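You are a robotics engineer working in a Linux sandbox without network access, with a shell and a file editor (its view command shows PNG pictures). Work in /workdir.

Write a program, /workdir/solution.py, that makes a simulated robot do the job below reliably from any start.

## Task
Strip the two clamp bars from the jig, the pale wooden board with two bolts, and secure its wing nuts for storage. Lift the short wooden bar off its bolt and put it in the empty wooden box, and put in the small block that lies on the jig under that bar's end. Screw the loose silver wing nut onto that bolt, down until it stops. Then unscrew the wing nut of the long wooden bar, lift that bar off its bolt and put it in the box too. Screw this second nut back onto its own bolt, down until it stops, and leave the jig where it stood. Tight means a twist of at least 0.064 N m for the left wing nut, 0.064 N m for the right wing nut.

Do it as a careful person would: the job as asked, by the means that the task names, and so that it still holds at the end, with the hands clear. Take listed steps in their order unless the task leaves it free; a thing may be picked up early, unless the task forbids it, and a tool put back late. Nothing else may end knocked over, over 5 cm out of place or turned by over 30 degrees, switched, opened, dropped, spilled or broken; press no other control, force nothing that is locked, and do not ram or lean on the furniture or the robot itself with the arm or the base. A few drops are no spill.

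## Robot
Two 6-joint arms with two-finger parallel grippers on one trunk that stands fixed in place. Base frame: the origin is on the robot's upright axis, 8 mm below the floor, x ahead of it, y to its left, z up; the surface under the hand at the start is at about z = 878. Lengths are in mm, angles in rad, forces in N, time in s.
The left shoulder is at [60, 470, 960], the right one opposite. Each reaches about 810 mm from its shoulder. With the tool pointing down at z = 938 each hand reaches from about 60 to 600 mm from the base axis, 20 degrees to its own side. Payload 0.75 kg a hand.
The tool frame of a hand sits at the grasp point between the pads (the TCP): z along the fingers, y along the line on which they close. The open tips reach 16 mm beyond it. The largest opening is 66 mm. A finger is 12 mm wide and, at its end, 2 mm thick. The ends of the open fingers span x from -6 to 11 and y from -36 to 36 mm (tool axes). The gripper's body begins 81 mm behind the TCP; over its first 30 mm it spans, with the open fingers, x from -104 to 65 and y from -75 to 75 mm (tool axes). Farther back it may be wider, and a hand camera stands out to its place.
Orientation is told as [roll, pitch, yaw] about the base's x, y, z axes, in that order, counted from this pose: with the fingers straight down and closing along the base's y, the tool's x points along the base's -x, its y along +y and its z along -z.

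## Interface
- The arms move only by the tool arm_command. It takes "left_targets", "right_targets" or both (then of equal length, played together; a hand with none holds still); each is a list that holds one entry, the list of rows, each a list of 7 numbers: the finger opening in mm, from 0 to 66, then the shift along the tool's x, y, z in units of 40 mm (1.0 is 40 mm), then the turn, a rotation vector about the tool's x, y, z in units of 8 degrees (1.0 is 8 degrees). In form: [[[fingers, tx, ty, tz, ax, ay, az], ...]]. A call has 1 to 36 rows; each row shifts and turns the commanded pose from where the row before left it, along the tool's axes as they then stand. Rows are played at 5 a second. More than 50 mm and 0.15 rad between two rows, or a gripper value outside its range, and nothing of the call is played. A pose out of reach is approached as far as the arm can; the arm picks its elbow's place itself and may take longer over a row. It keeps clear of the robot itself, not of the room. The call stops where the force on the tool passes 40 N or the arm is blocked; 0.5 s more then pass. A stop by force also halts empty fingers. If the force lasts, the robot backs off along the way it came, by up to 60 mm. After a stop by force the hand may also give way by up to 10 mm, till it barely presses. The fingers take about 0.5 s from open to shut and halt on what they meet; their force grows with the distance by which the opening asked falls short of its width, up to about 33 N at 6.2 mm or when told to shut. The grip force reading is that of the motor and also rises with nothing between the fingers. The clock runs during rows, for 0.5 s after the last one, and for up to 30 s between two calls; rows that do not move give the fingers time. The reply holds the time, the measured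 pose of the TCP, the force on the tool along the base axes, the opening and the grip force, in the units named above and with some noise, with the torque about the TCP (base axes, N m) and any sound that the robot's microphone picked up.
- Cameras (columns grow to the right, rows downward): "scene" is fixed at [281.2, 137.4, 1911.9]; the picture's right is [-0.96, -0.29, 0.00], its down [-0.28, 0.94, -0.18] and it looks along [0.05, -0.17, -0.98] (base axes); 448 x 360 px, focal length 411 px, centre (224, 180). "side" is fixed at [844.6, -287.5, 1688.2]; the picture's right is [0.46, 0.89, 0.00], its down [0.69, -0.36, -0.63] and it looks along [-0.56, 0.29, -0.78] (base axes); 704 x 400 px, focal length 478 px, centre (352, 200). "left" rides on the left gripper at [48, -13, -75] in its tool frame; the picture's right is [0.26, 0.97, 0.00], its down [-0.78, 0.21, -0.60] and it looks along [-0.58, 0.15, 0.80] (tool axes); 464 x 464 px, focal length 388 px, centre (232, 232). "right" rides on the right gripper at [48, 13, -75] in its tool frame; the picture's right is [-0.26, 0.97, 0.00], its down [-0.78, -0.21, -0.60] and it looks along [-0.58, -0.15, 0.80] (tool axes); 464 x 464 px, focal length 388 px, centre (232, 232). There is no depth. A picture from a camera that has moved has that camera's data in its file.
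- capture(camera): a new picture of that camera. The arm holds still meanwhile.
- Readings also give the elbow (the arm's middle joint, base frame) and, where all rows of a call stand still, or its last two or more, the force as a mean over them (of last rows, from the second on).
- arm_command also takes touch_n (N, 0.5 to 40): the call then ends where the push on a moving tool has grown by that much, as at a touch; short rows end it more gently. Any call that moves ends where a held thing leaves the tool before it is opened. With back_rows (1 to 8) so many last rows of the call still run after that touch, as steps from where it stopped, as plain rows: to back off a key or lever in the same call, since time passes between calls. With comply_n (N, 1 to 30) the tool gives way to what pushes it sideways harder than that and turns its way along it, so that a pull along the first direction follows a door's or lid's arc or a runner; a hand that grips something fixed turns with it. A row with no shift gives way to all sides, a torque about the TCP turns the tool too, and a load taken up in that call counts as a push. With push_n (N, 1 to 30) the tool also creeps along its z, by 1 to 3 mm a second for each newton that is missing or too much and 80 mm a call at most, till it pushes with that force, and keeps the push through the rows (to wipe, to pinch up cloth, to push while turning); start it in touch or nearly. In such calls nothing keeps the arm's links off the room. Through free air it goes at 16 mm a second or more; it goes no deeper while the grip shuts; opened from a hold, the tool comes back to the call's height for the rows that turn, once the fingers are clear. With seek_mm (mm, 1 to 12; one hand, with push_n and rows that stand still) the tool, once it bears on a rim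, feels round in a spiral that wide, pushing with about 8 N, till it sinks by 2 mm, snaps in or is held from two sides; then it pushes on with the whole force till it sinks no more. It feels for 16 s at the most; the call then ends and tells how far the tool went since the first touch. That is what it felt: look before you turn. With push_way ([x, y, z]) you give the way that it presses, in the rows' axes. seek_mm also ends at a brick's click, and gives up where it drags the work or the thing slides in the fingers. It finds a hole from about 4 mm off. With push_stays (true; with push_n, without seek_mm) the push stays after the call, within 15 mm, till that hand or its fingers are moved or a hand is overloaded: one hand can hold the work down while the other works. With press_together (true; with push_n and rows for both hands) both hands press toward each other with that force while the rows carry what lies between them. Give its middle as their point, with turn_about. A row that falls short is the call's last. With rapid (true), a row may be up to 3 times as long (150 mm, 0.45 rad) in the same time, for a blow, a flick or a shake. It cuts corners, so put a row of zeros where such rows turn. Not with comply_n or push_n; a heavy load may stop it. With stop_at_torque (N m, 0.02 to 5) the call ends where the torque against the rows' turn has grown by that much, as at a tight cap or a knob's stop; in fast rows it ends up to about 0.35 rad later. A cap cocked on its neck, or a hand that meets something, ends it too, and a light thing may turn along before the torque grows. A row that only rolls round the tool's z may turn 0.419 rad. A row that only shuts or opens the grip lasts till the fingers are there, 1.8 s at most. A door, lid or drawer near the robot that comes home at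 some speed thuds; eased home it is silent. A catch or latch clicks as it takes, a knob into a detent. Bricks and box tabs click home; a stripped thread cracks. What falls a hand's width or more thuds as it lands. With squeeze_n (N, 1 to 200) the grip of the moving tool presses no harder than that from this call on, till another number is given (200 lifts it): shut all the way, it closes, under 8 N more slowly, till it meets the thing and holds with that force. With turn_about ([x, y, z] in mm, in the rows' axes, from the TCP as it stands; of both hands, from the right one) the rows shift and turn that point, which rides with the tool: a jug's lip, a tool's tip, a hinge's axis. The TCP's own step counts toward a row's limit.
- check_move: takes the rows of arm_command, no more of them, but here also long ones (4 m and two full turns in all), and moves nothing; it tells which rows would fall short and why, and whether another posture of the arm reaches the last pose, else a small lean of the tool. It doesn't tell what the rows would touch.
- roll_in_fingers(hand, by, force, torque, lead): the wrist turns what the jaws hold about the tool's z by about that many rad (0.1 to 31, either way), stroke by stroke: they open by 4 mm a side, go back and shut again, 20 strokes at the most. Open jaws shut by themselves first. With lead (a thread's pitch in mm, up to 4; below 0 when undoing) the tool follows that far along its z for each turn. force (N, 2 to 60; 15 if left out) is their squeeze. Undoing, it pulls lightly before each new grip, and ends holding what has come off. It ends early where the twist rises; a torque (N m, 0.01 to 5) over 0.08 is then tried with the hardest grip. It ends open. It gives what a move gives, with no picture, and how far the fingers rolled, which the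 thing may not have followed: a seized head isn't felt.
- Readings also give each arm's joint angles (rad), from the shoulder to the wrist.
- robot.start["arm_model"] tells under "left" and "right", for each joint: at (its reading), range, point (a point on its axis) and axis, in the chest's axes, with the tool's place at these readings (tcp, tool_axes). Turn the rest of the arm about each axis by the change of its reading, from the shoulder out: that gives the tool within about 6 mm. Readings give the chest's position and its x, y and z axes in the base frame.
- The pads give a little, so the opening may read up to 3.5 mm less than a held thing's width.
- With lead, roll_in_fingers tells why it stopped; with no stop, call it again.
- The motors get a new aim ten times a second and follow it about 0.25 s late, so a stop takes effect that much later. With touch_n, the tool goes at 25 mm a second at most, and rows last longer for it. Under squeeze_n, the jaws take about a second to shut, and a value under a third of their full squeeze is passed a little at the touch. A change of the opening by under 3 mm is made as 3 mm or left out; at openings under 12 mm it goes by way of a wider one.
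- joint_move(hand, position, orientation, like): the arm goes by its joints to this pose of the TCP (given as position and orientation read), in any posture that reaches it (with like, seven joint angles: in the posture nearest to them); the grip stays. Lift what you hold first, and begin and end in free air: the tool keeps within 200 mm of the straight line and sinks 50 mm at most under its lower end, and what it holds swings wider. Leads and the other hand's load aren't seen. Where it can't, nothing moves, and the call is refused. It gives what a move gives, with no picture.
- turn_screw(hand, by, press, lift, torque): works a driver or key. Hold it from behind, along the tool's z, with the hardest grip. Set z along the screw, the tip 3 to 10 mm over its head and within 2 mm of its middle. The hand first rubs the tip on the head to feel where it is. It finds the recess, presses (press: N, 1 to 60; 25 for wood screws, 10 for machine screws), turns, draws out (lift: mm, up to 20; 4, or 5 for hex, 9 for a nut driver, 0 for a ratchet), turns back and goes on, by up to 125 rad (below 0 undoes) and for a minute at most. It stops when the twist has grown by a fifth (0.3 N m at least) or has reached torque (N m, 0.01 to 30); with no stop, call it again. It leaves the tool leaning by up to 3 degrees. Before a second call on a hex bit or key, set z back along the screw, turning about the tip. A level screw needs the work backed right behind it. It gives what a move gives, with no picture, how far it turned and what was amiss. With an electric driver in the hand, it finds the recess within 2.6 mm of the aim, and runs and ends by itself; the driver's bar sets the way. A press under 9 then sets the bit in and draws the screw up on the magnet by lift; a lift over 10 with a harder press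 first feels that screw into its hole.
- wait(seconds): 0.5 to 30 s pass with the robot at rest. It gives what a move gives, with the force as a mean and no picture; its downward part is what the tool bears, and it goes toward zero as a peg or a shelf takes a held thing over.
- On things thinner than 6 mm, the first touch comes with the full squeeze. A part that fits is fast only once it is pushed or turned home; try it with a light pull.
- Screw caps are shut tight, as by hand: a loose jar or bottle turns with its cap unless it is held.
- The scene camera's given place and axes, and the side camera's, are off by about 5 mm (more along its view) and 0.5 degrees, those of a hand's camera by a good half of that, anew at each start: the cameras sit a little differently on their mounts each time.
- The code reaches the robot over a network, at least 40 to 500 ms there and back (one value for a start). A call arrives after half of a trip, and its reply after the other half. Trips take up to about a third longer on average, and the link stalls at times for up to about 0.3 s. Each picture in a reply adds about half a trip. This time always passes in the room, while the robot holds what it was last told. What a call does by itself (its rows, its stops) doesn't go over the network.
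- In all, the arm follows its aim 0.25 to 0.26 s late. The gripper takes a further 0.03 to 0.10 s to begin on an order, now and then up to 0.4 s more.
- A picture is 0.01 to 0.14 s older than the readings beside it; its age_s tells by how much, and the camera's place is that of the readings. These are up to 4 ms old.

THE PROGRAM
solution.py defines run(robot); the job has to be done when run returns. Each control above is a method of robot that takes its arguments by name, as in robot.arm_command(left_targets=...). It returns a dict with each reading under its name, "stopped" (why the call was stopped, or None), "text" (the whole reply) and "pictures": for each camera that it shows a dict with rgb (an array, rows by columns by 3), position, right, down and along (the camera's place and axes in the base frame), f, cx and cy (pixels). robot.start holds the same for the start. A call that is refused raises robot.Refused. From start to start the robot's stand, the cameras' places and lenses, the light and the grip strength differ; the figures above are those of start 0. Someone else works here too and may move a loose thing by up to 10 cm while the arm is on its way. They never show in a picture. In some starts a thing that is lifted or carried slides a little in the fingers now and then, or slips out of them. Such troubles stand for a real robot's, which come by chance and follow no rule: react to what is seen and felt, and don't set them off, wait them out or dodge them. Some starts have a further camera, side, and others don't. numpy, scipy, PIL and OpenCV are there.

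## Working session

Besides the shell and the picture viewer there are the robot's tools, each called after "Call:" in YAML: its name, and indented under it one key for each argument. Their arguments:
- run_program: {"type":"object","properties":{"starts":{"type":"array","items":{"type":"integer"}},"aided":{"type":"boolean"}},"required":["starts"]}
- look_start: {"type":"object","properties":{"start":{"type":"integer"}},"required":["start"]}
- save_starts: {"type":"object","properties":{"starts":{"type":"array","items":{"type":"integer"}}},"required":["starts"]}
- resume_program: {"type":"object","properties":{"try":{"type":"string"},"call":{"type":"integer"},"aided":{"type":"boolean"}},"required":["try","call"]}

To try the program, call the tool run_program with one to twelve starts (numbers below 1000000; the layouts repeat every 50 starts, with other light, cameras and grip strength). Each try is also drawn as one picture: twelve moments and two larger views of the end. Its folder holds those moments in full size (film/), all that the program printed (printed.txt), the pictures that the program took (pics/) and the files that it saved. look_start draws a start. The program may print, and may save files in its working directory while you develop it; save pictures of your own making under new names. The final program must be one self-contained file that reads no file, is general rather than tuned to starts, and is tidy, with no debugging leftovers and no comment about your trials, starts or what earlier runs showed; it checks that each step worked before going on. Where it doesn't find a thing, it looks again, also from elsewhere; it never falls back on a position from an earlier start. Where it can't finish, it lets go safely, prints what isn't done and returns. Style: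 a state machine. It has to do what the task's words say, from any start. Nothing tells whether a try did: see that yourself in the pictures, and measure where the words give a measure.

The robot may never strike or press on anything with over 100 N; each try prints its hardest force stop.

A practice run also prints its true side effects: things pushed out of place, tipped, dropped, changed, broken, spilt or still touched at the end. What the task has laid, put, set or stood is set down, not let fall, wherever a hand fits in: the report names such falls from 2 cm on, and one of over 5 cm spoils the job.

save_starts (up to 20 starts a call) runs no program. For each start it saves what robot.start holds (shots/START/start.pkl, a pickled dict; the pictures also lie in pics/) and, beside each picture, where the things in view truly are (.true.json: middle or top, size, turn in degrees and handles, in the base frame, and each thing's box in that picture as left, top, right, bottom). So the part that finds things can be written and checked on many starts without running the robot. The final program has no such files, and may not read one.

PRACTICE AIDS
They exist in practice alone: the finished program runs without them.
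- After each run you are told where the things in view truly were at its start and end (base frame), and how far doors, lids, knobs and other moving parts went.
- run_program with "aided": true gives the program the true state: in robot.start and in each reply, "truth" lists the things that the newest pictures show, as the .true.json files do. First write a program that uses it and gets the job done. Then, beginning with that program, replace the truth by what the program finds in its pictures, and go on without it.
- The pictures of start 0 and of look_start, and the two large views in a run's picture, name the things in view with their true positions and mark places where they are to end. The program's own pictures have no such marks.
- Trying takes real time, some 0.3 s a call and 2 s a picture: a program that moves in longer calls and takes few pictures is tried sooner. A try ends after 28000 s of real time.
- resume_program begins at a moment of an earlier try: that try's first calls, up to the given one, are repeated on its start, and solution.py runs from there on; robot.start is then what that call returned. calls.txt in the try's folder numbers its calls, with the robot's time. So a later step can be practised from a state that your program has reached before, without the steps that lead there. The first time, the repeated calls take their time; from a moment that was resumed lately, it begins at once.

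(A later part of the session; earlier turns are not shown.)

Call:
run_program:
  starts: [815,823,835,820,801,830,814,807,803,846,818,810]

```text
start 815: the program ran to its end; ended at 2028 s after 1338 calls; force stops 3, the hardest at 40 N; side effects: none; picture: runs/050_start815/film.png
truly, at the start (base frame, mm): short hold-down bar middle [532.0, -61.0, 910.0], turned -32.0 degrees; kit box top [570.0, -258.0, 880.0], turned -90.0 degrees; heel block middle [546.0, -87.0, 899.0], turned -60.0 degrees; small parts jig middle [549.0, 72.0, 910.0], turned -90.0 degrees; long hold-down bar middle [541.0, 40.0, 897.0], turned -37.0 degrees; right wing nut middle [440.0, -157.0, 884.0], turned -90.0 degrees; left wing nut middle [543.0, 38.0, 926.0], turned -90.0 degrees; kit box middle [570.0, -258.0, 905.0], turned -90.0 degrees
truly, at the end (base frame, mm): short hold-down bar middle [592.0, -297.0, 887.0], turned 90.0 degrees; kit box top [567.0, -261.0, 880.0], turned -91.0 degrees; heel block middle [593.0, -202.0, 888.0], turned -90.0 degrees; small parts jig middle [542.0, 74.0, 910.0], turned -89.0 degrees; long hold-down bar middle [542.0, -266.0, 887.0], turned 98.0 degrees; kit box middle [567.0, -261.0, 905.0], turned -91.0 degrees; right wing nut middle [526.0, -59.0, 925.0], turned -120.0 degrees
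truly, parts that move: mitre gauge head turns from 0 (shut) to 60 (open) degrees: -0 at the start, -0 to -0 on the way, -0 at the end; mitre lock knob turns from 0 (shut) to 120 (open) degrees: -0 at the start, -0 to -0 on the way, -0 at the end

start 823: the program ran to its end; ended at 1942 s after 1288 calls; force stops 0; side effects: none; picture: runs/050_start823/film.png
truly, at the start (base frame, mm): short hold-down bar middle [479.0, -36.0, 913.0], turned -37.0 degrees; kit box top [498.0, -235.0, 884.0], turned -96.0 degrees; heel block middle [491.0, -63.0, 903.0], turned -65.0 degrees; small parts jig middle [508.0, 95.0, 914.0], turned -96.0 degrees; long hold-down bar middle [497.0, 64.0, 901.0], turned -42.0 degrees; right wing nut middle [379.0, -123.0, 887.0], turned -96.0 degrees; left wing nut middle [499.0, 61.0, 930.0], turned -96.0 degrees; kit box middle [498.0, -235.0, 909.0], turned -96.0 degrees
truly, at the end (base frame, mm): short hold-down bar middle [527.0, -280.0, 890.0], turned -98.0 degrees; kit box top [498.0, -236.0, 884.0], turned -96.0 degrees; heel block middle [535.0, -196.0, 891.0], turned -94.0 degrees; small parts jig middle [509.0, 95.0, 914.0], turned -95.0 degrees; long hold-down bar middle [491.0, -223.0, 890.0], turned -95.0 degrees; kit box middle [498.0, -236.0, 909.0], turned -96.0 degrees; pine offcut middle [623.0, -409.0, 886.0], turned -139.0 degrees; pine offcut middle [637.0, -365.0, 886.0], turned -15.0 degrees; pine offcut middle [632.0, -317.0, 889.0], turned -131.0 degrees; left wing nut middle [500.0, 61.0, 930.0], turned -128.0 degrees; right wing nut middle [479.0, -36.0, 928.0], turned -137.0 degrees
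truly, parts that move: mitre gauge head turns from 0 (shut) to 60 (open) degrees: -0 at the start, -0 to -0 on the way, -0 at the end

start 835: the program ran to its end; ended at 1973 s after 1288 calls; force stops 7, the hardest at 40 N; side effects: none; picture: runs/050_start835/film.png
truly, at the start (base frame, mm): short hold-down bar middle [460.0, -51.0, 907.0], turned -38.0 degrees; kit box top [476.0, -250.0, 878.0], turned -97.0 degrees; heel block middle [471.0, -78.0, 896.0], turned -66.0 degrees; small parts jig middle [491.0, 80.0, 907.0], turned -97.0 degrees; long hold-down bar middle [480.0, 49.0, 895.0], turned -43.0 degrees; right wing nut middle [358.0, -136.0, 881.0], turned -97.0 degrees; left wing nut middle [481.0, 47.0, 923.0], turned -97.0 degrees; kit box middle [476.0, -250.0, 903.0], turned -97.0 degrees; pine offcut middle [611.0, -336.0, 880.0], turned -132.0 degrees; pine offcut middle [612.0, -382.0, 880.0], turned -15.0 degrees; pine offcut middle [598.0, -425.0, 880.0], turned -140.0 degrees
truly, at the end (base frame, mm): short hold-down bar middle [507.0, -210.0, 884.0], turned 83.0 degrees; kit box top [473.0, -250.0, 878.0], turned -96.0 degrees; heel block middle [502.0, -295.0, 885.0], turned 83.0 degrees; small parts jig middle [486.0, 82.0, 907.0], turned -99.0 degrees; long hold-down bar middle [455.0, -242.0, 884.0], turned 84.0 degrees; kit box middle [473.0, -250.0, 903.0], turned -96.0 degrees; pine offcut middle [598.0, -425.0, 880.0], turned -140.0 degrees; pine offcut middle [612.0, -382.0, 880.0], turned -15.0 degrees; pine offcut middle [611.0, -336.0, 880.0], turned -132.0 degrees; right wing nut middle [445.0, -46.0, 922.0], turned -126.0 degrees; left wing nut middle [474.0, 48.0, 923.0], turned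 -14.0 degrees; sanding block middle [586.0, -605.0, 888.0], turned -89.0 degrees
setback while trying to put the block in the box: the block is nowhere to be seen
setback while trying to unscrew the long bar's nut: the left hand was stopped in row 2 (left hand): the force on the tool passed its limit at 40 N (the readings are from after the stop); the commanded pose is now the measured one

start 820: the program ran to its end; ended at 2184 s after 1500 calls; force stops 1, the hardest at 40 N; side effects: none; picture: runs/050_start820/film.png
truly, at the start (base frame, mm): short hold-down bar middle [486.0, 73.0, 908.0], turned -35.0 degrees; kit box top [511.0, -125.0, 879.0], turned -94.0 degrees; heel block middle [498.0, 47.0, 897.0], turned -64.0 degrees; small parts jig middle [511.0, 206.0, 908.0], turned -94.0 degrees; long hold-down bar middle [501.0, 174.0, 895.0], turned -40.0 degrees; right wing nut middle [388.0, -17.0, 882.0], turned -94.0 degrees; left wing nut middle [502.0, 172.0, 924.0], turned -94.0 degrees; kit box middle [511.0, -125.0, 904.0], turned -94.0 degrees
truly, at the end (base frame, mm): short hold-down bar middle [528.0, -128.0, 885.0], turned -93.0 degrees; kit box top [508.0, -127.0, 879.0], turned -94.0 degrees; heel block middle [545.0, -53.0, 886.0], turned -49.0 degrees; small parts jig middle [509.0, 206.0, 908.0], turned -94.0 degrees; long hold-down bar middle [484.0, -118.0, 885.0], turned -86.0 degrees; left wing nut middle [500.0, 172.0, 924.0], turned 19.0 degrees; kit box middle [508.0, -127.0, 904.0], turned -94.0 degrees; right wing nut middle [480.0, 75.0, 923.0], turned 122.0 degrees; sanding block middle [638.0, -474.0, 889.0], turned -86.0 degrees; pine offcut middle [642.0, -294.0, 881.0], turned -137.0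 degrees
truly, parts that move: top table drawer slides from 0 (shut) to 380 (open) mm: 33.6 at the start, 33.6 to 33.6 on the way, 33.6 at the end; mitre gauge head turns from 0 (shut) to 60 (open) degrees: -0 at the start, -0 to -0 on the way, -0 at the end; mitre lock knob turns from 0 (shut) to 120 (open) degrees: -0 at the start, -0 to -0 on the way, -0 at the end
setback while trying to screw the loose nut down: the right wing nut sits askew in the hand
setback while trying to put the long bar in the box: something is in the way of the long bar
setback while trying to screw the second nut back down: the left wing nut sits askew in the hand
setback while trying to screw the second nut back down: the left wing nut sits askew in the hand
setback while trying to screw the second nut back down: the left wing nut sits askew in the hand

start 801: the program ran to its end; ended at 1891 s after 1188 calls; force stops 0; side effects: none; picture: runs/050_start801/film.png
truly, at the start (base frame, mm): short hold-down bar middle [410.0, 109.0, 895.0], turned -25.0 degrees; kit box top [468.0, -83.0, 866.0], turned -84.0 degrees; heel block middle [427.0, 85.0, 884.0], turned -54.0 degrees; small parts jig middle [412.0, 243.0, 895.0], turned -84.0 degrees; long hold-down bar middle [408.0, 211.0, 883.0], turned -30.0 degrees; left wing nut middle [410.0, 208.0, 911.0], turned -84.0 degrees; right wing nut middle [329.0, 4.0, 869.0], turned -84.0 degrees; kit box middle [468.0, -83.0, 891.0], turned -84.0 degrees
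truly, at the end (base frame, mm): short hold-down bar middle [491.0, -37.0, 872.0], turned -83.0 degrees; kit box top [469.0, -82.0, 866.0], turned -84.0 degrees; heel block middle [509.0, -144.0, 873.0], turned 96.0 degrees; small parts jig middle [408.0, 246.0, 895.0], turned -87.0 degrees; long hold-down bar middle [451.0, -66.0, 872.0], turned -84.0 degrees; left wing nut middle [403.0, 211.0, 911.0], turned -130.0 degrees; right wing nut middle [395.0, 112.0, 910.0], turned 83.0 degrees; kit box middle [469.0, -82.0, 891.0], turned -84.0 degrees; pine offcut middle [625.0, -227.0, 868.0], turned -128.0 degrees
setback while trying to put the long bar in the box: the long bar slipped out of the hand
setback while trying to screw the second nut back down: the left wing nut sits askew in the hand
setback while trying to screw the second nut back down: the left wing nut is no longer where it was

start 830: the program ran to its end; ended at 1904 s after 1086 calls; force stops 0; side effects: none; picture: runs/050_start830/film.png
truly, at the start (base frame, mm): short hold-down bar middle [387.0, 101.0, 904.0], turned -25.0 degrees; kit box top [448.0, -90.0, 875.0], turned -84.0 degrees; heel block middle [404.0, 77.0, 894.0], turned -53.0 degrees; small parts jig middle [388.0, 236.0, 905.0], turned -84.0 degrees; long hold-down bar middle [384.0, 203.0, 892.0], turned -30.0 degrees; left wing nut middle [386.0, 201.0, 921.0], turned -84.0 degrees; right wing nut middle [307.0, -5.0, 878.0], turned -84.0 degrees; kit box middle [448.0, -90.0, 900.0], turned -84.0 degrees; sanding block middle [635.0, -411.0, 885.0], turned -76.0 degrees
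truly, at the end (base frame, mm): short hold-down bar middle [451.0, -46.0, 881.0], turned -83.0 degrees; kit box top [443.0, -89.0, 875.0], turned -82.0 degrees; heel block middle [481.0, -152.0, 883.0], turned -83.0 degrees; small parts jig middle [388.0, 237.0, 905.0], turned -84.0 degrees; long hold-down bar middle [421.0, -87.0, 881.0], turned -84.0 degrees; left wing nut middle [386.0, 202.0, 921.0], turned 47.0 degrees; right wing nut middle [383.0, 102.0, 919.0], turned 85.0 degrees; kit box middle [443.0, -89.0, 900.0], turned -82.0 degrees; pine offcut middle [606.0, -233.0, 878.0], turned -127.0 degrees; sanding block middle [635.0, -411.0, 885.0], turned -76.0 degrees; pine offcut middle [610.0, -187.0, 878.0], turned -2.0 degrees

start 814: the program ran to its end; ended at 2489 s after 1488 calls; force stops 0; side effects: none; picture: runs/050_start814/film.png
truly, at the start (base frame, mm): short hold-down bar middle [440.0, 8.0, 910.0], turned -32.0 degrees; kit box top [476.0, -189.0, 880.0], turned -91.0 degrees; heel block middle [454.0, -18.0, 899.0], turned -61.0 degrees; small parts jig middle [458.0, 142.0, 910.0], turned -91.0 degrees; long hold-down bar middle [450.0, 110.0, 897.0], turned -37.0 degrees; right wing nut middle [348.0, -87.0, 884.0], turned -91.0 degrees; left wing nut middle [452.0, 107.0, 926.0], turned -91.0 degrees; kit box middle [476.0, -189.0, 905.0], turned -91.0 degrees; pine offcut middle [621.0, -258.0, 886.0], turned 144.0 degrees
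truly, at the end (base frame, mm): short hold-down bar middle [502.0, -144.0, 887.0], turned 89.0 degrees; kit box top [476.0, -188.0, 880.0], turned -91.0 degrees; heel block middle [508.0, -247.0, 888.0], turned -91.0 degrees; small parts jig middle [450.0, 142.0, 910.0], turned -89.0 degrees; long hold-down bar middle [460.0, -192.0, 887.0], turned -83.0 degrees; kit box middle [476.0, -188.0, 905.0], turned -91.0 degrees; left wing nut middle [445.0, 107.0, 926.0], turned -149.0 degrees; pine offcut middle [615.0, -351.0, 883.0], turned -134.0 degrees; pine offcut middle [625.0, -306.0, 883.0], turned -10.0 degrees; pine offcut middle [621.0, -258.0, 886.0], turned 144.0 degrees; right wing nut middle [433.0, 9.0, 925.0], turned -41.0 degrees; sanding block middle [621.0, -531.0, 890.0], turned -83.0 degrees
truly, parts that move: mitre gauge head turns from 0 (shut) to 60 (open) degrees: -0 at the start, -0 to -0 on the way, -0 at the end
setback while trying to put the short bar in the box: the short bar slipped out of the hand
setback while trying to screw the second nut back down: the left wing nut is not where it should be on its bolt
setback while trying to screw the second nut back down: the left wing nut has twisted in the hand
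setback while trying to screw the second nut back down: the left wing nut slipped out of the hand

start 807: the program ran to its end; ended at 1909 s after 1190 calls; force stops 0; side effects: none; picture: runs/050_start807/film.png
truly, at the start (base frame, mm): short hold-down bar middle [439.0, 65.0, 900.0], turned -34.0 degrees; kit box top [468.0, -133.0, 870.0], turned -93.0 degrees; heel block middle [452.0, 39.0, 889.0], turned -63.0 degrees; small parts jig middle [462.0, 198.0, 900.0], turned -93.0 degrees; long hold-down bar middle [453.0, 166.0, 887.0], turned -39.0 degrees; right wing nut middle [343.0, -26.0, 874.0], turned -93.0 degrees; left wing nut middle [454.0, 164.0, 916.0], turned -93.0 degrees; kit box middle [468.0, -133.0, 895.0], turned -93.0 degrees; pine offcut middle [609.0, -210.0, 873.0], turned -128.0 degrees; pine offcut middle [608.0, -254.0, 878.0], turned -102.0 degrees
truly, at the end (base frame, mm): short hold-down bar middle [482.0, -171.0, 877.0], turned 86.0 degrees; kit box top [461.0, -134.0, 870.0], turned -95.0 degrees; heel block middle [492.0, -78.0, 878.0], turned 85.0 degrees; small parts jig middle [467.0, 197.0, 900.0], turned -95.0 degrees; long hold-down bar middle [441.0, -134.0, 877.0], turned -93.0 degrees; left wing nut middle [458.0, 163.0, 916.0], turned 0.0 degrees; kit box middle [461.0, -134.0, 895.0], turned -95.0 degrees; right wing nut middle [436.0, 66.0, 915.0], turned 144.0 degrees; pine offcut middle [605.0, -296.0, 880.0], turned 134.0 degrees; sanding block middle [601.0, -480.0, 880.0], turned -85.0 degrees; pine offcut middle [608.0, -254.0, 878.0], turned -102.0 degrees; pine offcut middle [609.0, -210.0, 873.0], turned -128.0 degrees
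setback while trying to put the long bar in the box: the long bar slipped out of the hand

start 803: the program ran to its end; ended at 1657 s after 1066 calls; force stops 0; side effects: none; picture: runs/050_start803/film.png
truly, at the start (base frame, mm): short hold-down bar middle [323.0, 41.0, 897.0], turned -31.0 degrees; kit box top [361.0, -155.0, 868.0], turned -90.0 degrees; heel block middle [337.0, 15.0, 886.0], turned -60.0 degrees; small parts jig middle [339.0, 175.0, 897.0], turned -90.0 degrees; long hold-down bar middle [331.0, 143.0, 885.0], turned -36.0 degrees; left wing nut middle [333.0, 140.0, 913.0], turned -90.0 degrees; kit box middle [361.0, -155.0, 893.0], turned -90.0 degrees; right wing nut middle [231.0, -55.0, 871.0], turned -90.0 degrees; pine offcut middle [505.0, -225.0, 870.0], turned -125.0 degrees; pine offcut middle [511.0, -270.0, 870.0], turned -9.0 degrees; pine offcut middle [502.0, -315.0, 870.0], turned -133.0 degrees
truly, at the end (base frame, mm): short hold-down bar middle [385.0, -199.0, 874.0], turned -90.0 degrees; kit box top [359.0, -155.0, 868.0], turned -90.0 degrees; heel block middle [388.0, -113.0, 875.0], turned -90.0 degrees; small parts jig middle [336.0, 179.0, 897.0], turned -89.0 degrees; long hold-down bar middle [338.0, -150.0, 874.0], turned 89.0 degrees; left wing nut middle [331.0, 145.0, 913.0], turned 133.0 degrees; kit box middle [359.0, -155.0, 893.0], turned -90.0 degrees; pine offcut middle [502.0, -315.0, 870.0], turned -133.0 degrees; pine offcut middle [511.0, -270.0, 870.0], turned -9.0 degrees; sanding block middle [510.0, -495.0, 878.0], turned -82.0 degrees; pine offcut middle [505.0, -225.0, 870.0], turned -125.0 degrees; right wing nut middle [320.0, 46.0, 912.0], turned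 -66.0 degrees
truly, parts that move: top table drawer slides from 0 (shut) to 380 (open) mm: 54.8 at the start, 54.8 to 54.8 on the way, 54.8 at the end

start 846: the program ran to its end; ended at 1605 s after 1094 calls; force stops 0; side effects: none; picture: runs/050_start846/film.png
truly, at the start (base frame, mm): short hold-down bar middle [385.0, 97.0, 902.0], turned -26.0 degrees; kit box top [443.0, -95.0, 873.0], turned -84.0 degrees; heel block middle [402.0, 73.0, 891.0], turned -54.0 degrees; small parts jig middle [388.0, 232.0, 902.0], turned -84.0 degrees; long hold-down bar middle [384.0, 199.0, 890.0], turned -31.0 degrees; left wing nut middle [386.0, 197.0, 918.0], turned -84.0 degrees; right wing nut middle [304.0, -8.0, 876.0], turned -84.0 degrees; kit box middle [443.0, -95.0, 898.0], turned -84.0 degrees; sanding block middle [626.0, -418.0, 883.0], turned -76.0 degrees
truly, at the end (base frame, mm): short hold-down bar middle [450.0, -73.0, 879.0], turned -82.0 degrees; kit box top [435.0, -95.0, 873.0], turned -83.0 degrees; heel block middle [476.0, -162.0, 880.0], turned -80.0 degrees; small parts jig middle [384.0, 232.0, 902.0], turned -84.0 degrees; long hold-down bar middle [420.0, -91.0, 879.0], turned -76.0 degrees; left wing nut middle [382.0, 197.0, 918.0], turned 26.0 degrees; right wing nut middle [378.0, 98.0, 917.0], turned 132.0 degrees; kit box middle [435.0, -95.0, 898.0], turned -83.0 degrees; pine offcut middle [600.0, -240.0, 875.0], turned -128.0 degrees; sanding block middle [626.0, -418.0, 883.0], turned -76.0 degrees; pine offcut middle [604.0, -194.0, 875.0], turned -3.0 degrees

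start 818: the program ran to its end; ended at 2247 s after 1292 calls; force stops 0; side effects: none; picture: runs/050_start818/film.png
truly, at the start (base frame, mm): short hold-down bar middle [358.0, -45.0, 896.0], turned -35.0 degrees; kit box top [385.0, -243.0, 867.0], turned -94.0 degrees; heel block middle [371.0, -71.0, 885.0], turned -63.0 degrees; small parts jig middle [383.0, 88.0, 897.0], turned -94.0 degrees; long hold-down bar middle [373.0, 56.0, 884.0], turned -40.0 degrees; left wing nut middle [375.0, 54.0, 913.0], turned -94.0 degrees; right wing nut middle [261.0, -135.0, 870.0], turned -94.0 degrees; kit box middle [385.0, -243.0, 892.0], turned -94.0 degrees; pine offcut middle [526.0, -319.0, 873.0], turned 141.0 degrees; pine offcut middle [527.0, -367.0, 869.0], turned -13.0 degrees
truly, at the end (base frame, mm): short hold-down bar middle [412.0, -281.0, 873.0], turned -95.0 degrees; kit box top [385.0, -243.0, 867.0], turned -94.0 degrees; heel block middle [419.0, -181.0, 874.0], turned -86.0 degrees; small parts jig middle [375.0, 89.0, 897.0], turned -92.0 degrees; long hold-down bar middle [367.0, -225.0, 873.0], turned -92.0 degrees; kit box middle [385.0, -243.0, 892.0], turned -94.0 degrees; pine offcut middle [527.0, -367.0, 869.0], turned -13.0 degrees; pine offcut middle [526.0, -319.0, 873.0], turned 141.0 degrees; right wing nut middle [351.0, -43.0, 911.0], turned -136.0 degrees; left wing nut middle [368.0, 54.0, 912.0], turned 11.0 degrees; sanding block middle [512.0, -592.0, 877.0], turned -86.0 degrees
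truly, parts that move: mitre gauge head turns from 0 (shut) to 60 (open) degrees: -0 at the start, -0 to -0 on the way, -0 at the end; mitre lock knob turns from 0 (shut) to 120 (open) degrees: -0 at the start, -0 to -0 on the way, -0 at the end
setback while trying to screw the loose nut down: the right wing nut had to be tipped off its wing first
setback while trying to put the long bar in the box: the long bar slipped out of the hand

start 810: the program ran to its end; ended at 1895 s after 1106 calls; force stops 0; side effects: none; picture: runs/050_start810/film.png
truly, at the start (base frame, mm): short hold-down bar middle [439.0, 52.0, 902.0], turned -27.0 degrees; kit box top [492.0, -141.0, 873.0], turned -86.0 degrees; heel block middle [455.0, 28.0, 891.0], turned -56.0 degrees; small parts jig middle [445.0, 187.0, 903.0], turned -86.0 degrees; long hold-down bar middle [440.0, 154.0, 890.0], turned -32.0 degrees; right wing nut middle [355.0, -50.0, 876.0], turned -86.0 degrees; left wing nut middle [441.0, 152.0, 919.0], turned -86.0 degrees; kit box middle [492.0, -141.0, 898.0], turned -86.0 degrees
truly, at the end (base frame, mm): short hold-down bar middle [510.0, -178.0, 879.0], turned -84.0 degrees; kit box top [485.0, -142.0, 873.0], turned -85.0 degrees; heel block middle [510.0, -78.0, 880.0], turned 96.0 degrees; small parts jig middle [444.0, 178.0, 903.0], turned -78.0 degrees; long hold-down bar middle [459.0, -144.0, 879.0], turned -76.0 degrees; left wing nut middle [445.0, 175.0, 889.0], turned 170.0 degrees; kit box middle [485.0, -142.0, 898.0], turned -85.0 degrees; right wing nut middle [452.0, 44.0, 917.0], turned -43.0 degrees; pine offcut middle [645.0, -290.0, 875.0], turned -129.0 degrees
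setback while trying to put the long bar in the box: the long bar slipped out of the hand
setback while trying to screw the second nut back down: the left wing nut is no longer where it was
setback while trying to screw the second nut back down: the fingers did not close on the left wing nut
setback while trying to screw the second nut back down: the left wing nut had to be slid clear first
setback while trying to screw the second nut back down: the fingers did not close on the left wing nut
setback while trying to screw the second nut back down: the fingers did not close on the left wing nut
setback while trying to screw the second nut back down: the left wing nut had to be slid clear first
setback while trying to screw the second nut back down: the fingers did not close on the left wing nut
setback while trying to screw the second nut back down: the left wing nut is no longer where it was
setback while trying to screw the second nut back down: the left wing nut had to be slid clear first
setback while trying to screw the second nut back down: the fingers did not close on the left wing nut
not done: screw the second nut back down
not done: leave the jig where it stood
```

```bash
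cd /workdir && ls runs/050_start810 runs/050_start815 && cat runs/050_start810/printed.txt | tail -60 && ls runs/050_start810/pics | wc -l && wc -l src/*.py solution.py
```

```text
runs/050_start810:
calls.txt
film
film.png
pics
printed.txt
solution.py

runs/050_start815:
calls.txt
film
film.png
pics
printed.txt
solution.py
setback while trying to put the long bar in the box: the long bar slipped out of the hand
setback while trying to screw the second nut back down: the left wing nut is no longer where it was
setback while trying to screw the second nut back down: the fingers did not close on the left wing nut
setback while trying to screw the second nut back down: the left wing nut had to be slid clear first
setback while trying to screw the second nut back down: the fingers did not close on the left wing nut
setback while trying to screw the second nut back down: the fingers did not close on the left wing nut
setback while trying to screw the second nut back down: the left wing nut had to be slid clear first
setback while trying to screw the second nut back down: the fingers did not close on the left wing nut
setback while trying to screw the second nut back down: the left wing nut is no longer where it was
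setback while trying to screw the second nut back down: the left wing nut had to be slid clear first
setback while trying to screw the second nut back down: the fingers did not close on the left wing nut
not done: screw the second nut back down
not done: leave the jig where it stood
384
    87 src/a_geom.py
   184 src/b_shape.py
   219 src/c_see.py
   343 src/d_arm.py
   340 src/e_bench.py
   501 src/f_move.py
   262 src/g_nuts.py
   184 src/h_job.py
  2120 solution.py
  4240 total
```

View /workdir/runs/050_start815/film.png

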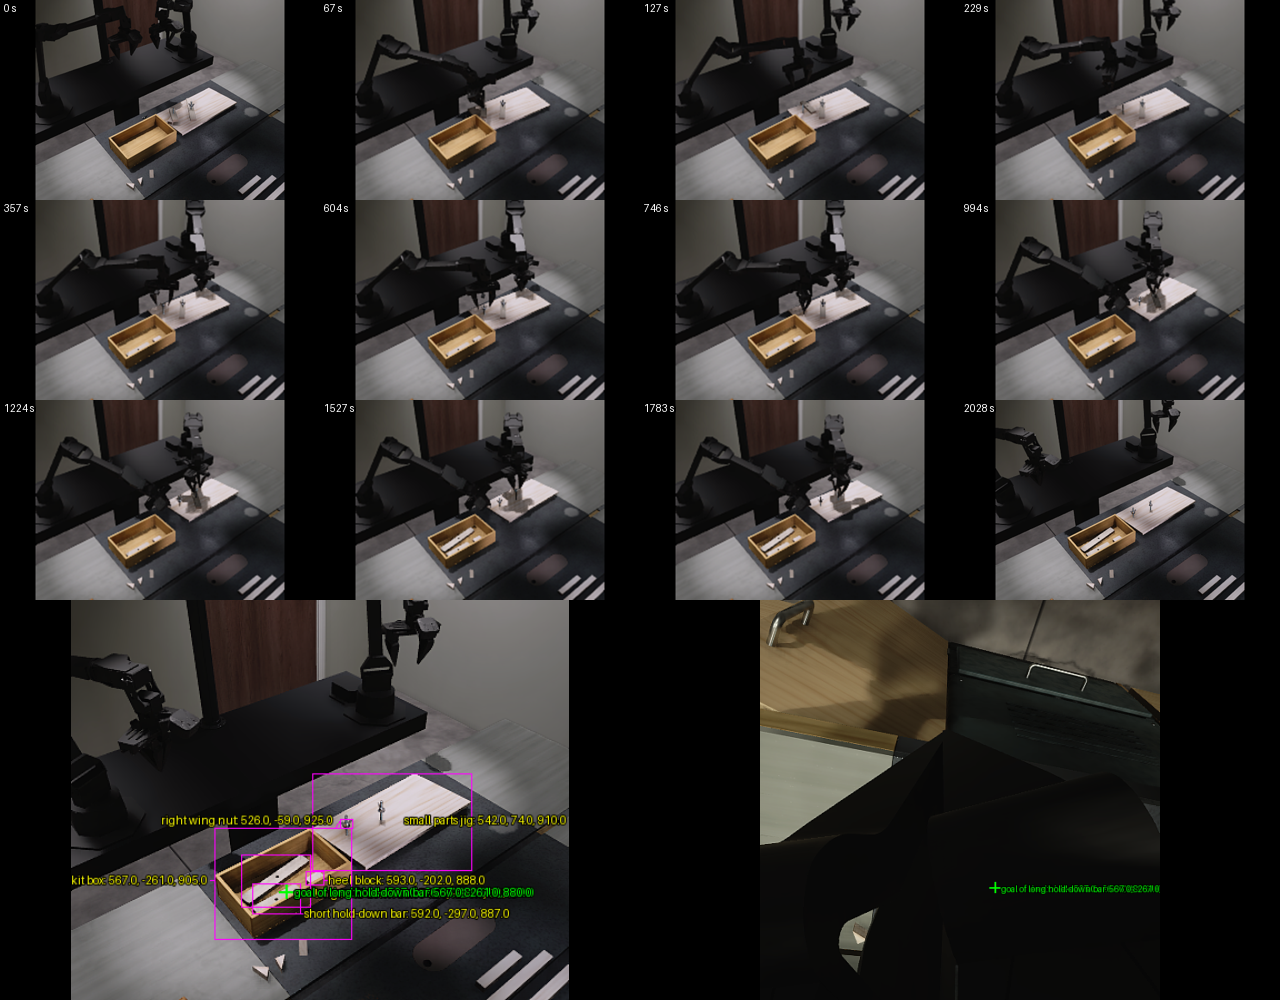

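```bash
cd /workdir && ls runs/050_start815/pics | grep png | tail -22; cat dev/pm.py; tail -40 runs/050_start815/calls.txt | cut -c1-160
```

```text
866_left.png
882_left.png
892_left.png
903_left.png
906_left.png
911_left.png
918_left.png
920_left.png
922_left.png
928_left.png
935_scene.png
939_left.png
941_left.png
945_left.png
955_left.png
966_right.png
970_right.png
980_scene.png
982_right.png
993_right.png
994_scene.png
998_left.png
import sys,glob,cv2,numpy as np
run,s,cols,w=sys.argv[1],sys.argv[2],int(sys.argv[3]),int(sys.argv[4]); ims=[]
for n in sys.argv[5:]:
    f=glob.glob(f'/workdir/runs/{run}_start{s}/pics/{int(n):03d}_*.png')[0]; im=cv2.imread(f); im=cv2.resize(im,None,fx=w/im.shape[1],fy=w/im.shape[1],interpolation=cv2.INTER_AREA)
    c=np.zeros((w,w,3),np.uint8); c[:im.shape[0]]=im[:w]; cv2.putText(c,f.split('/')[-1][:-4],(3,14),0,.5,(0,255,255)); ims.append(c)
while len(ims)%cols: ims.append(0*ims[0])
cv2.imwrite('/tmp/a.png',np.vstack([np.hstack(ims[i:i+cols]) for i in range(0,len(ims),cols)]))
1299 1967.1 s arm_command
1300 1967.9 s arm_command
1301 1968.0 s capture
1302 1971.5 s arm_command
1303 1974.7 s arm_command
1304 1976.6 s arm_command
1305 1980.6 s arm_command
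1306 1981.9 s arm_command
1307 1982.0 s capture
1308 1984.5 s arm_command
1309 1985.7 s arm_command
1310 1985.9 s capture
1311 1988.0 s arm_command
1312 1989.2 s arm_command
1313 1990.1 s arm_command
1314 1991.3 s arm_command
1315 1997.0 s arm_command
1316 1998.0 s arm_command
1317 1999.2 s arm_command
1318 2000.9 s arm_command
1319 2002.8 s arm_command
1320 2003.8 s arm_command
1321 2003.9 s capture
1322 2006.5 s arm_command
1323 2007.7 s arm_command
1324 2007.9 s capture
1325 2009.7 s arm_command
1326 2010.8 s arm_command
1327 2012.4 s arm_command
1328 2013.2 s arm_command
1329 2014.1 s arm_command
1330 2014.9 s arm_command
1331 2016.2 s arm_command
1332 2017.6 s arm_command
1333 2018.8 s arm_command
1334 2020.7 s arm_command
1335 2022.7 s arm_command
1336 2023.9 s arm_command
1337 2024.0 s capture
1338 2027.6 s arm_command
```

View /workdir/runs/050_start810/film.png

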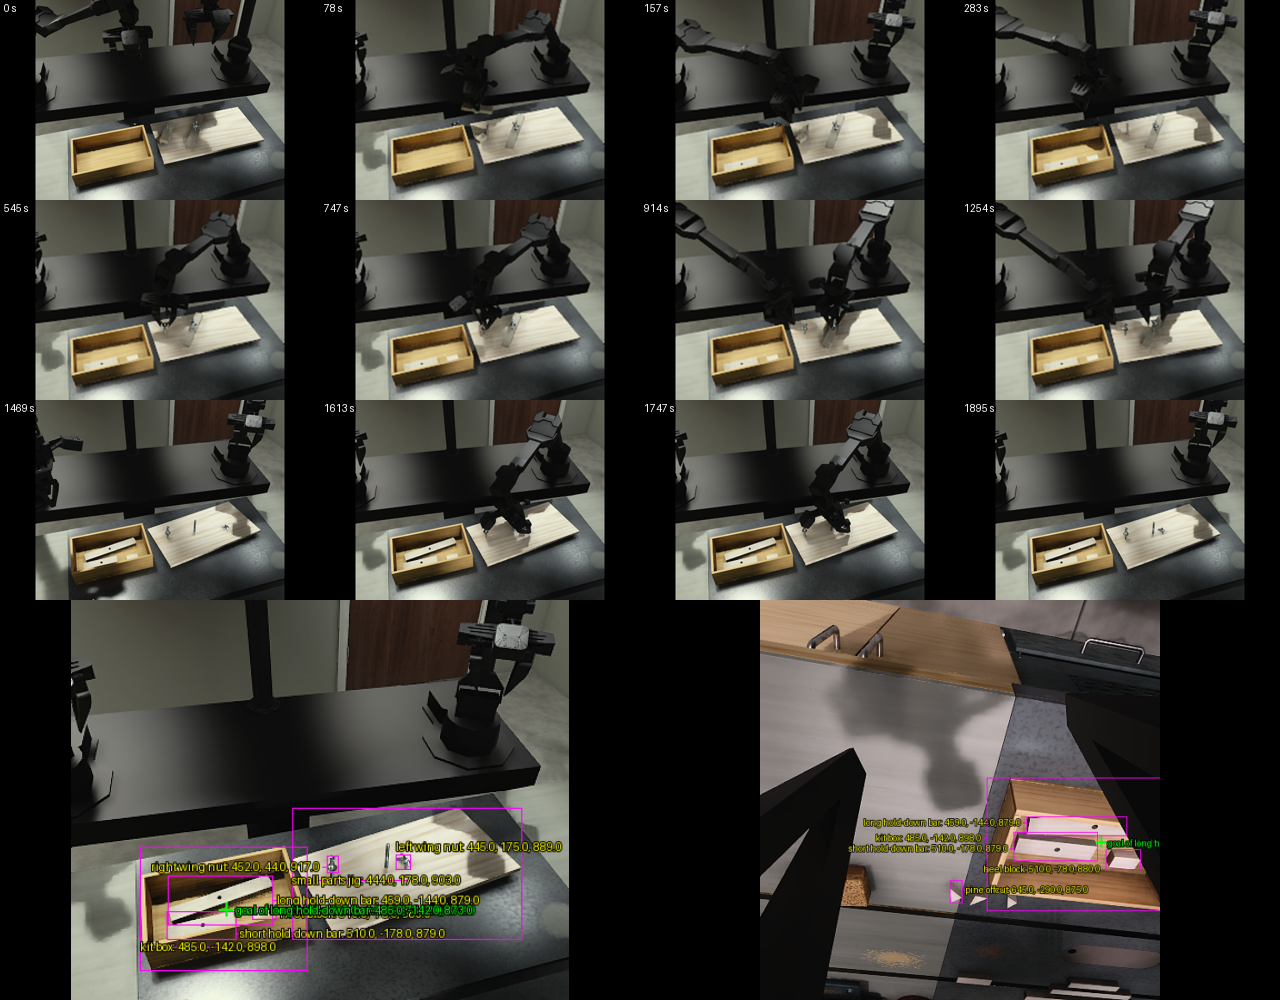

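```bash
cd /workdir && ls runs/050_start815/pics | grep png | sort -n | tail -40 | tr '\n' ' '; echo; ls runs/050_start810/pics | grep png | sort -n | tail -75 | tr '\n' ' '; echo; grep capture runs/050_start810/calls.txt | tail -75 | awk '{printf "%s:%s ", $1,$2}'
```

```text
994_scene.png 998_left.png 1000_left.png 1004_left.png 1018_left.png 1023_left.png 1034_left.png 1037_left.png 1040_left.png 1050_left.png 1064_left.png 1078_left.png 1093_left.png 1107_left.png 1117_left.png 1130_left.png 1144_left.png 1153_left.png 1163_left.png 1172_left.png 1184_left.png 1197_left.png 1206_left.png 1215_left.png 1226_left.png 1235_left.png 1244_left.png 1254_left.png 1263_left.png 1272_left.png 1301_left.png 1318_left.png 1335_left.png 1352_left.png 1364_left.png 1371_left.png 1374_left.png 1385_left.png 1388_left.png 1401_left.png 
888_left.png 890_left.png 892_left.png 896_left.png 905_left.png 915_right.png 921_right.png 930_scene.png 932_right.png 942_right.png 943_scene.png 947_left.png 949_left.png 950_scene.png 952_left.png 954_left.png 956_left.png 958_left.png 960_left.png 962_left.png 966_left.png 973_scene.png 977_left.png 979_left.png 981_left.png 983_left.png 995_scene.png 999_left.png 1001_left.png 1003_left.png 1005_left.png 1007_left.png 1013_left.png 1022_scene.png 1026_left.png 1028_left.png 1030_left.png 1032_left.png 1034_left.png 1039_left.png 1048_scene.png 1052_left.png 1054_left.png 1056_left.png 1058_left.png 1069_scene.png 1073_left.png 1075_left.png 1077_left.png 1079_left.png 1081_left.png 1086_left.png 1095_scene.png 1099_left.png 1101_left.png 1103_left.png 1105_left.png 1107_left.png 1109_left.png 1111_left.png 1113_left.png 1118_left.png 1119_scene.png 1123_left.png 1125_left.png 1127_left.png 1129_left.png 1140_scene.png 1144_left.png 1146_left.png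 1148_left.png 1150_left.png 1152_left.png 1154_left.png 1158_left.png 
831:1377.0 833:1379.7 835:1384.6 839:1389.9 848:1405.9 857:1426.6 863:1434.4 872:1449.2 874:1452.1 884:1467.9 885:1468.8 889:1478.7 891:1481.7 892:1482.2 894:1485.7 896:1488.5 898:1492.8 900:1499.7 902:1506.5 904:1511.1 908:1516.0 915:1524.6 919:1531.9 921:1534.9 923:1539.2 925:1546.5 937:1567.0 941:1574.3 943:1577.3 945:1581.2 947:1588.3 949:1595.5 955:1603.0 964:1613.3 968:1621.7 970:1624.7 972:1628.4 974:1635.6 976:1642.8 981:1649.2 990:1659.7 994:1667.6 996:1670.7 998:1674.5 1000:1681.5 1011:1700.7 1015:1708.4 1017:1711.2 1019:1715.2 1021:1723.0 1023:1730.4 1028:1736.8 1037:1746.8 1041:1755.2 1043:1758.1 1045:1762.0 1047:1768.9 1049:1775.2 1051:1780.8 1053:1788.4 1055:1795.8 1060:1802.1 1061:1802.7 1065:1810.3 1067:1813.2 1069:1816.9 1071:1823.8 1082:1844.8 1086:1852.5 1088:1855.2 1090:1859.1 1092:1866.0 1094:1872.4 1096:1878.4 1100:1883.4 
```

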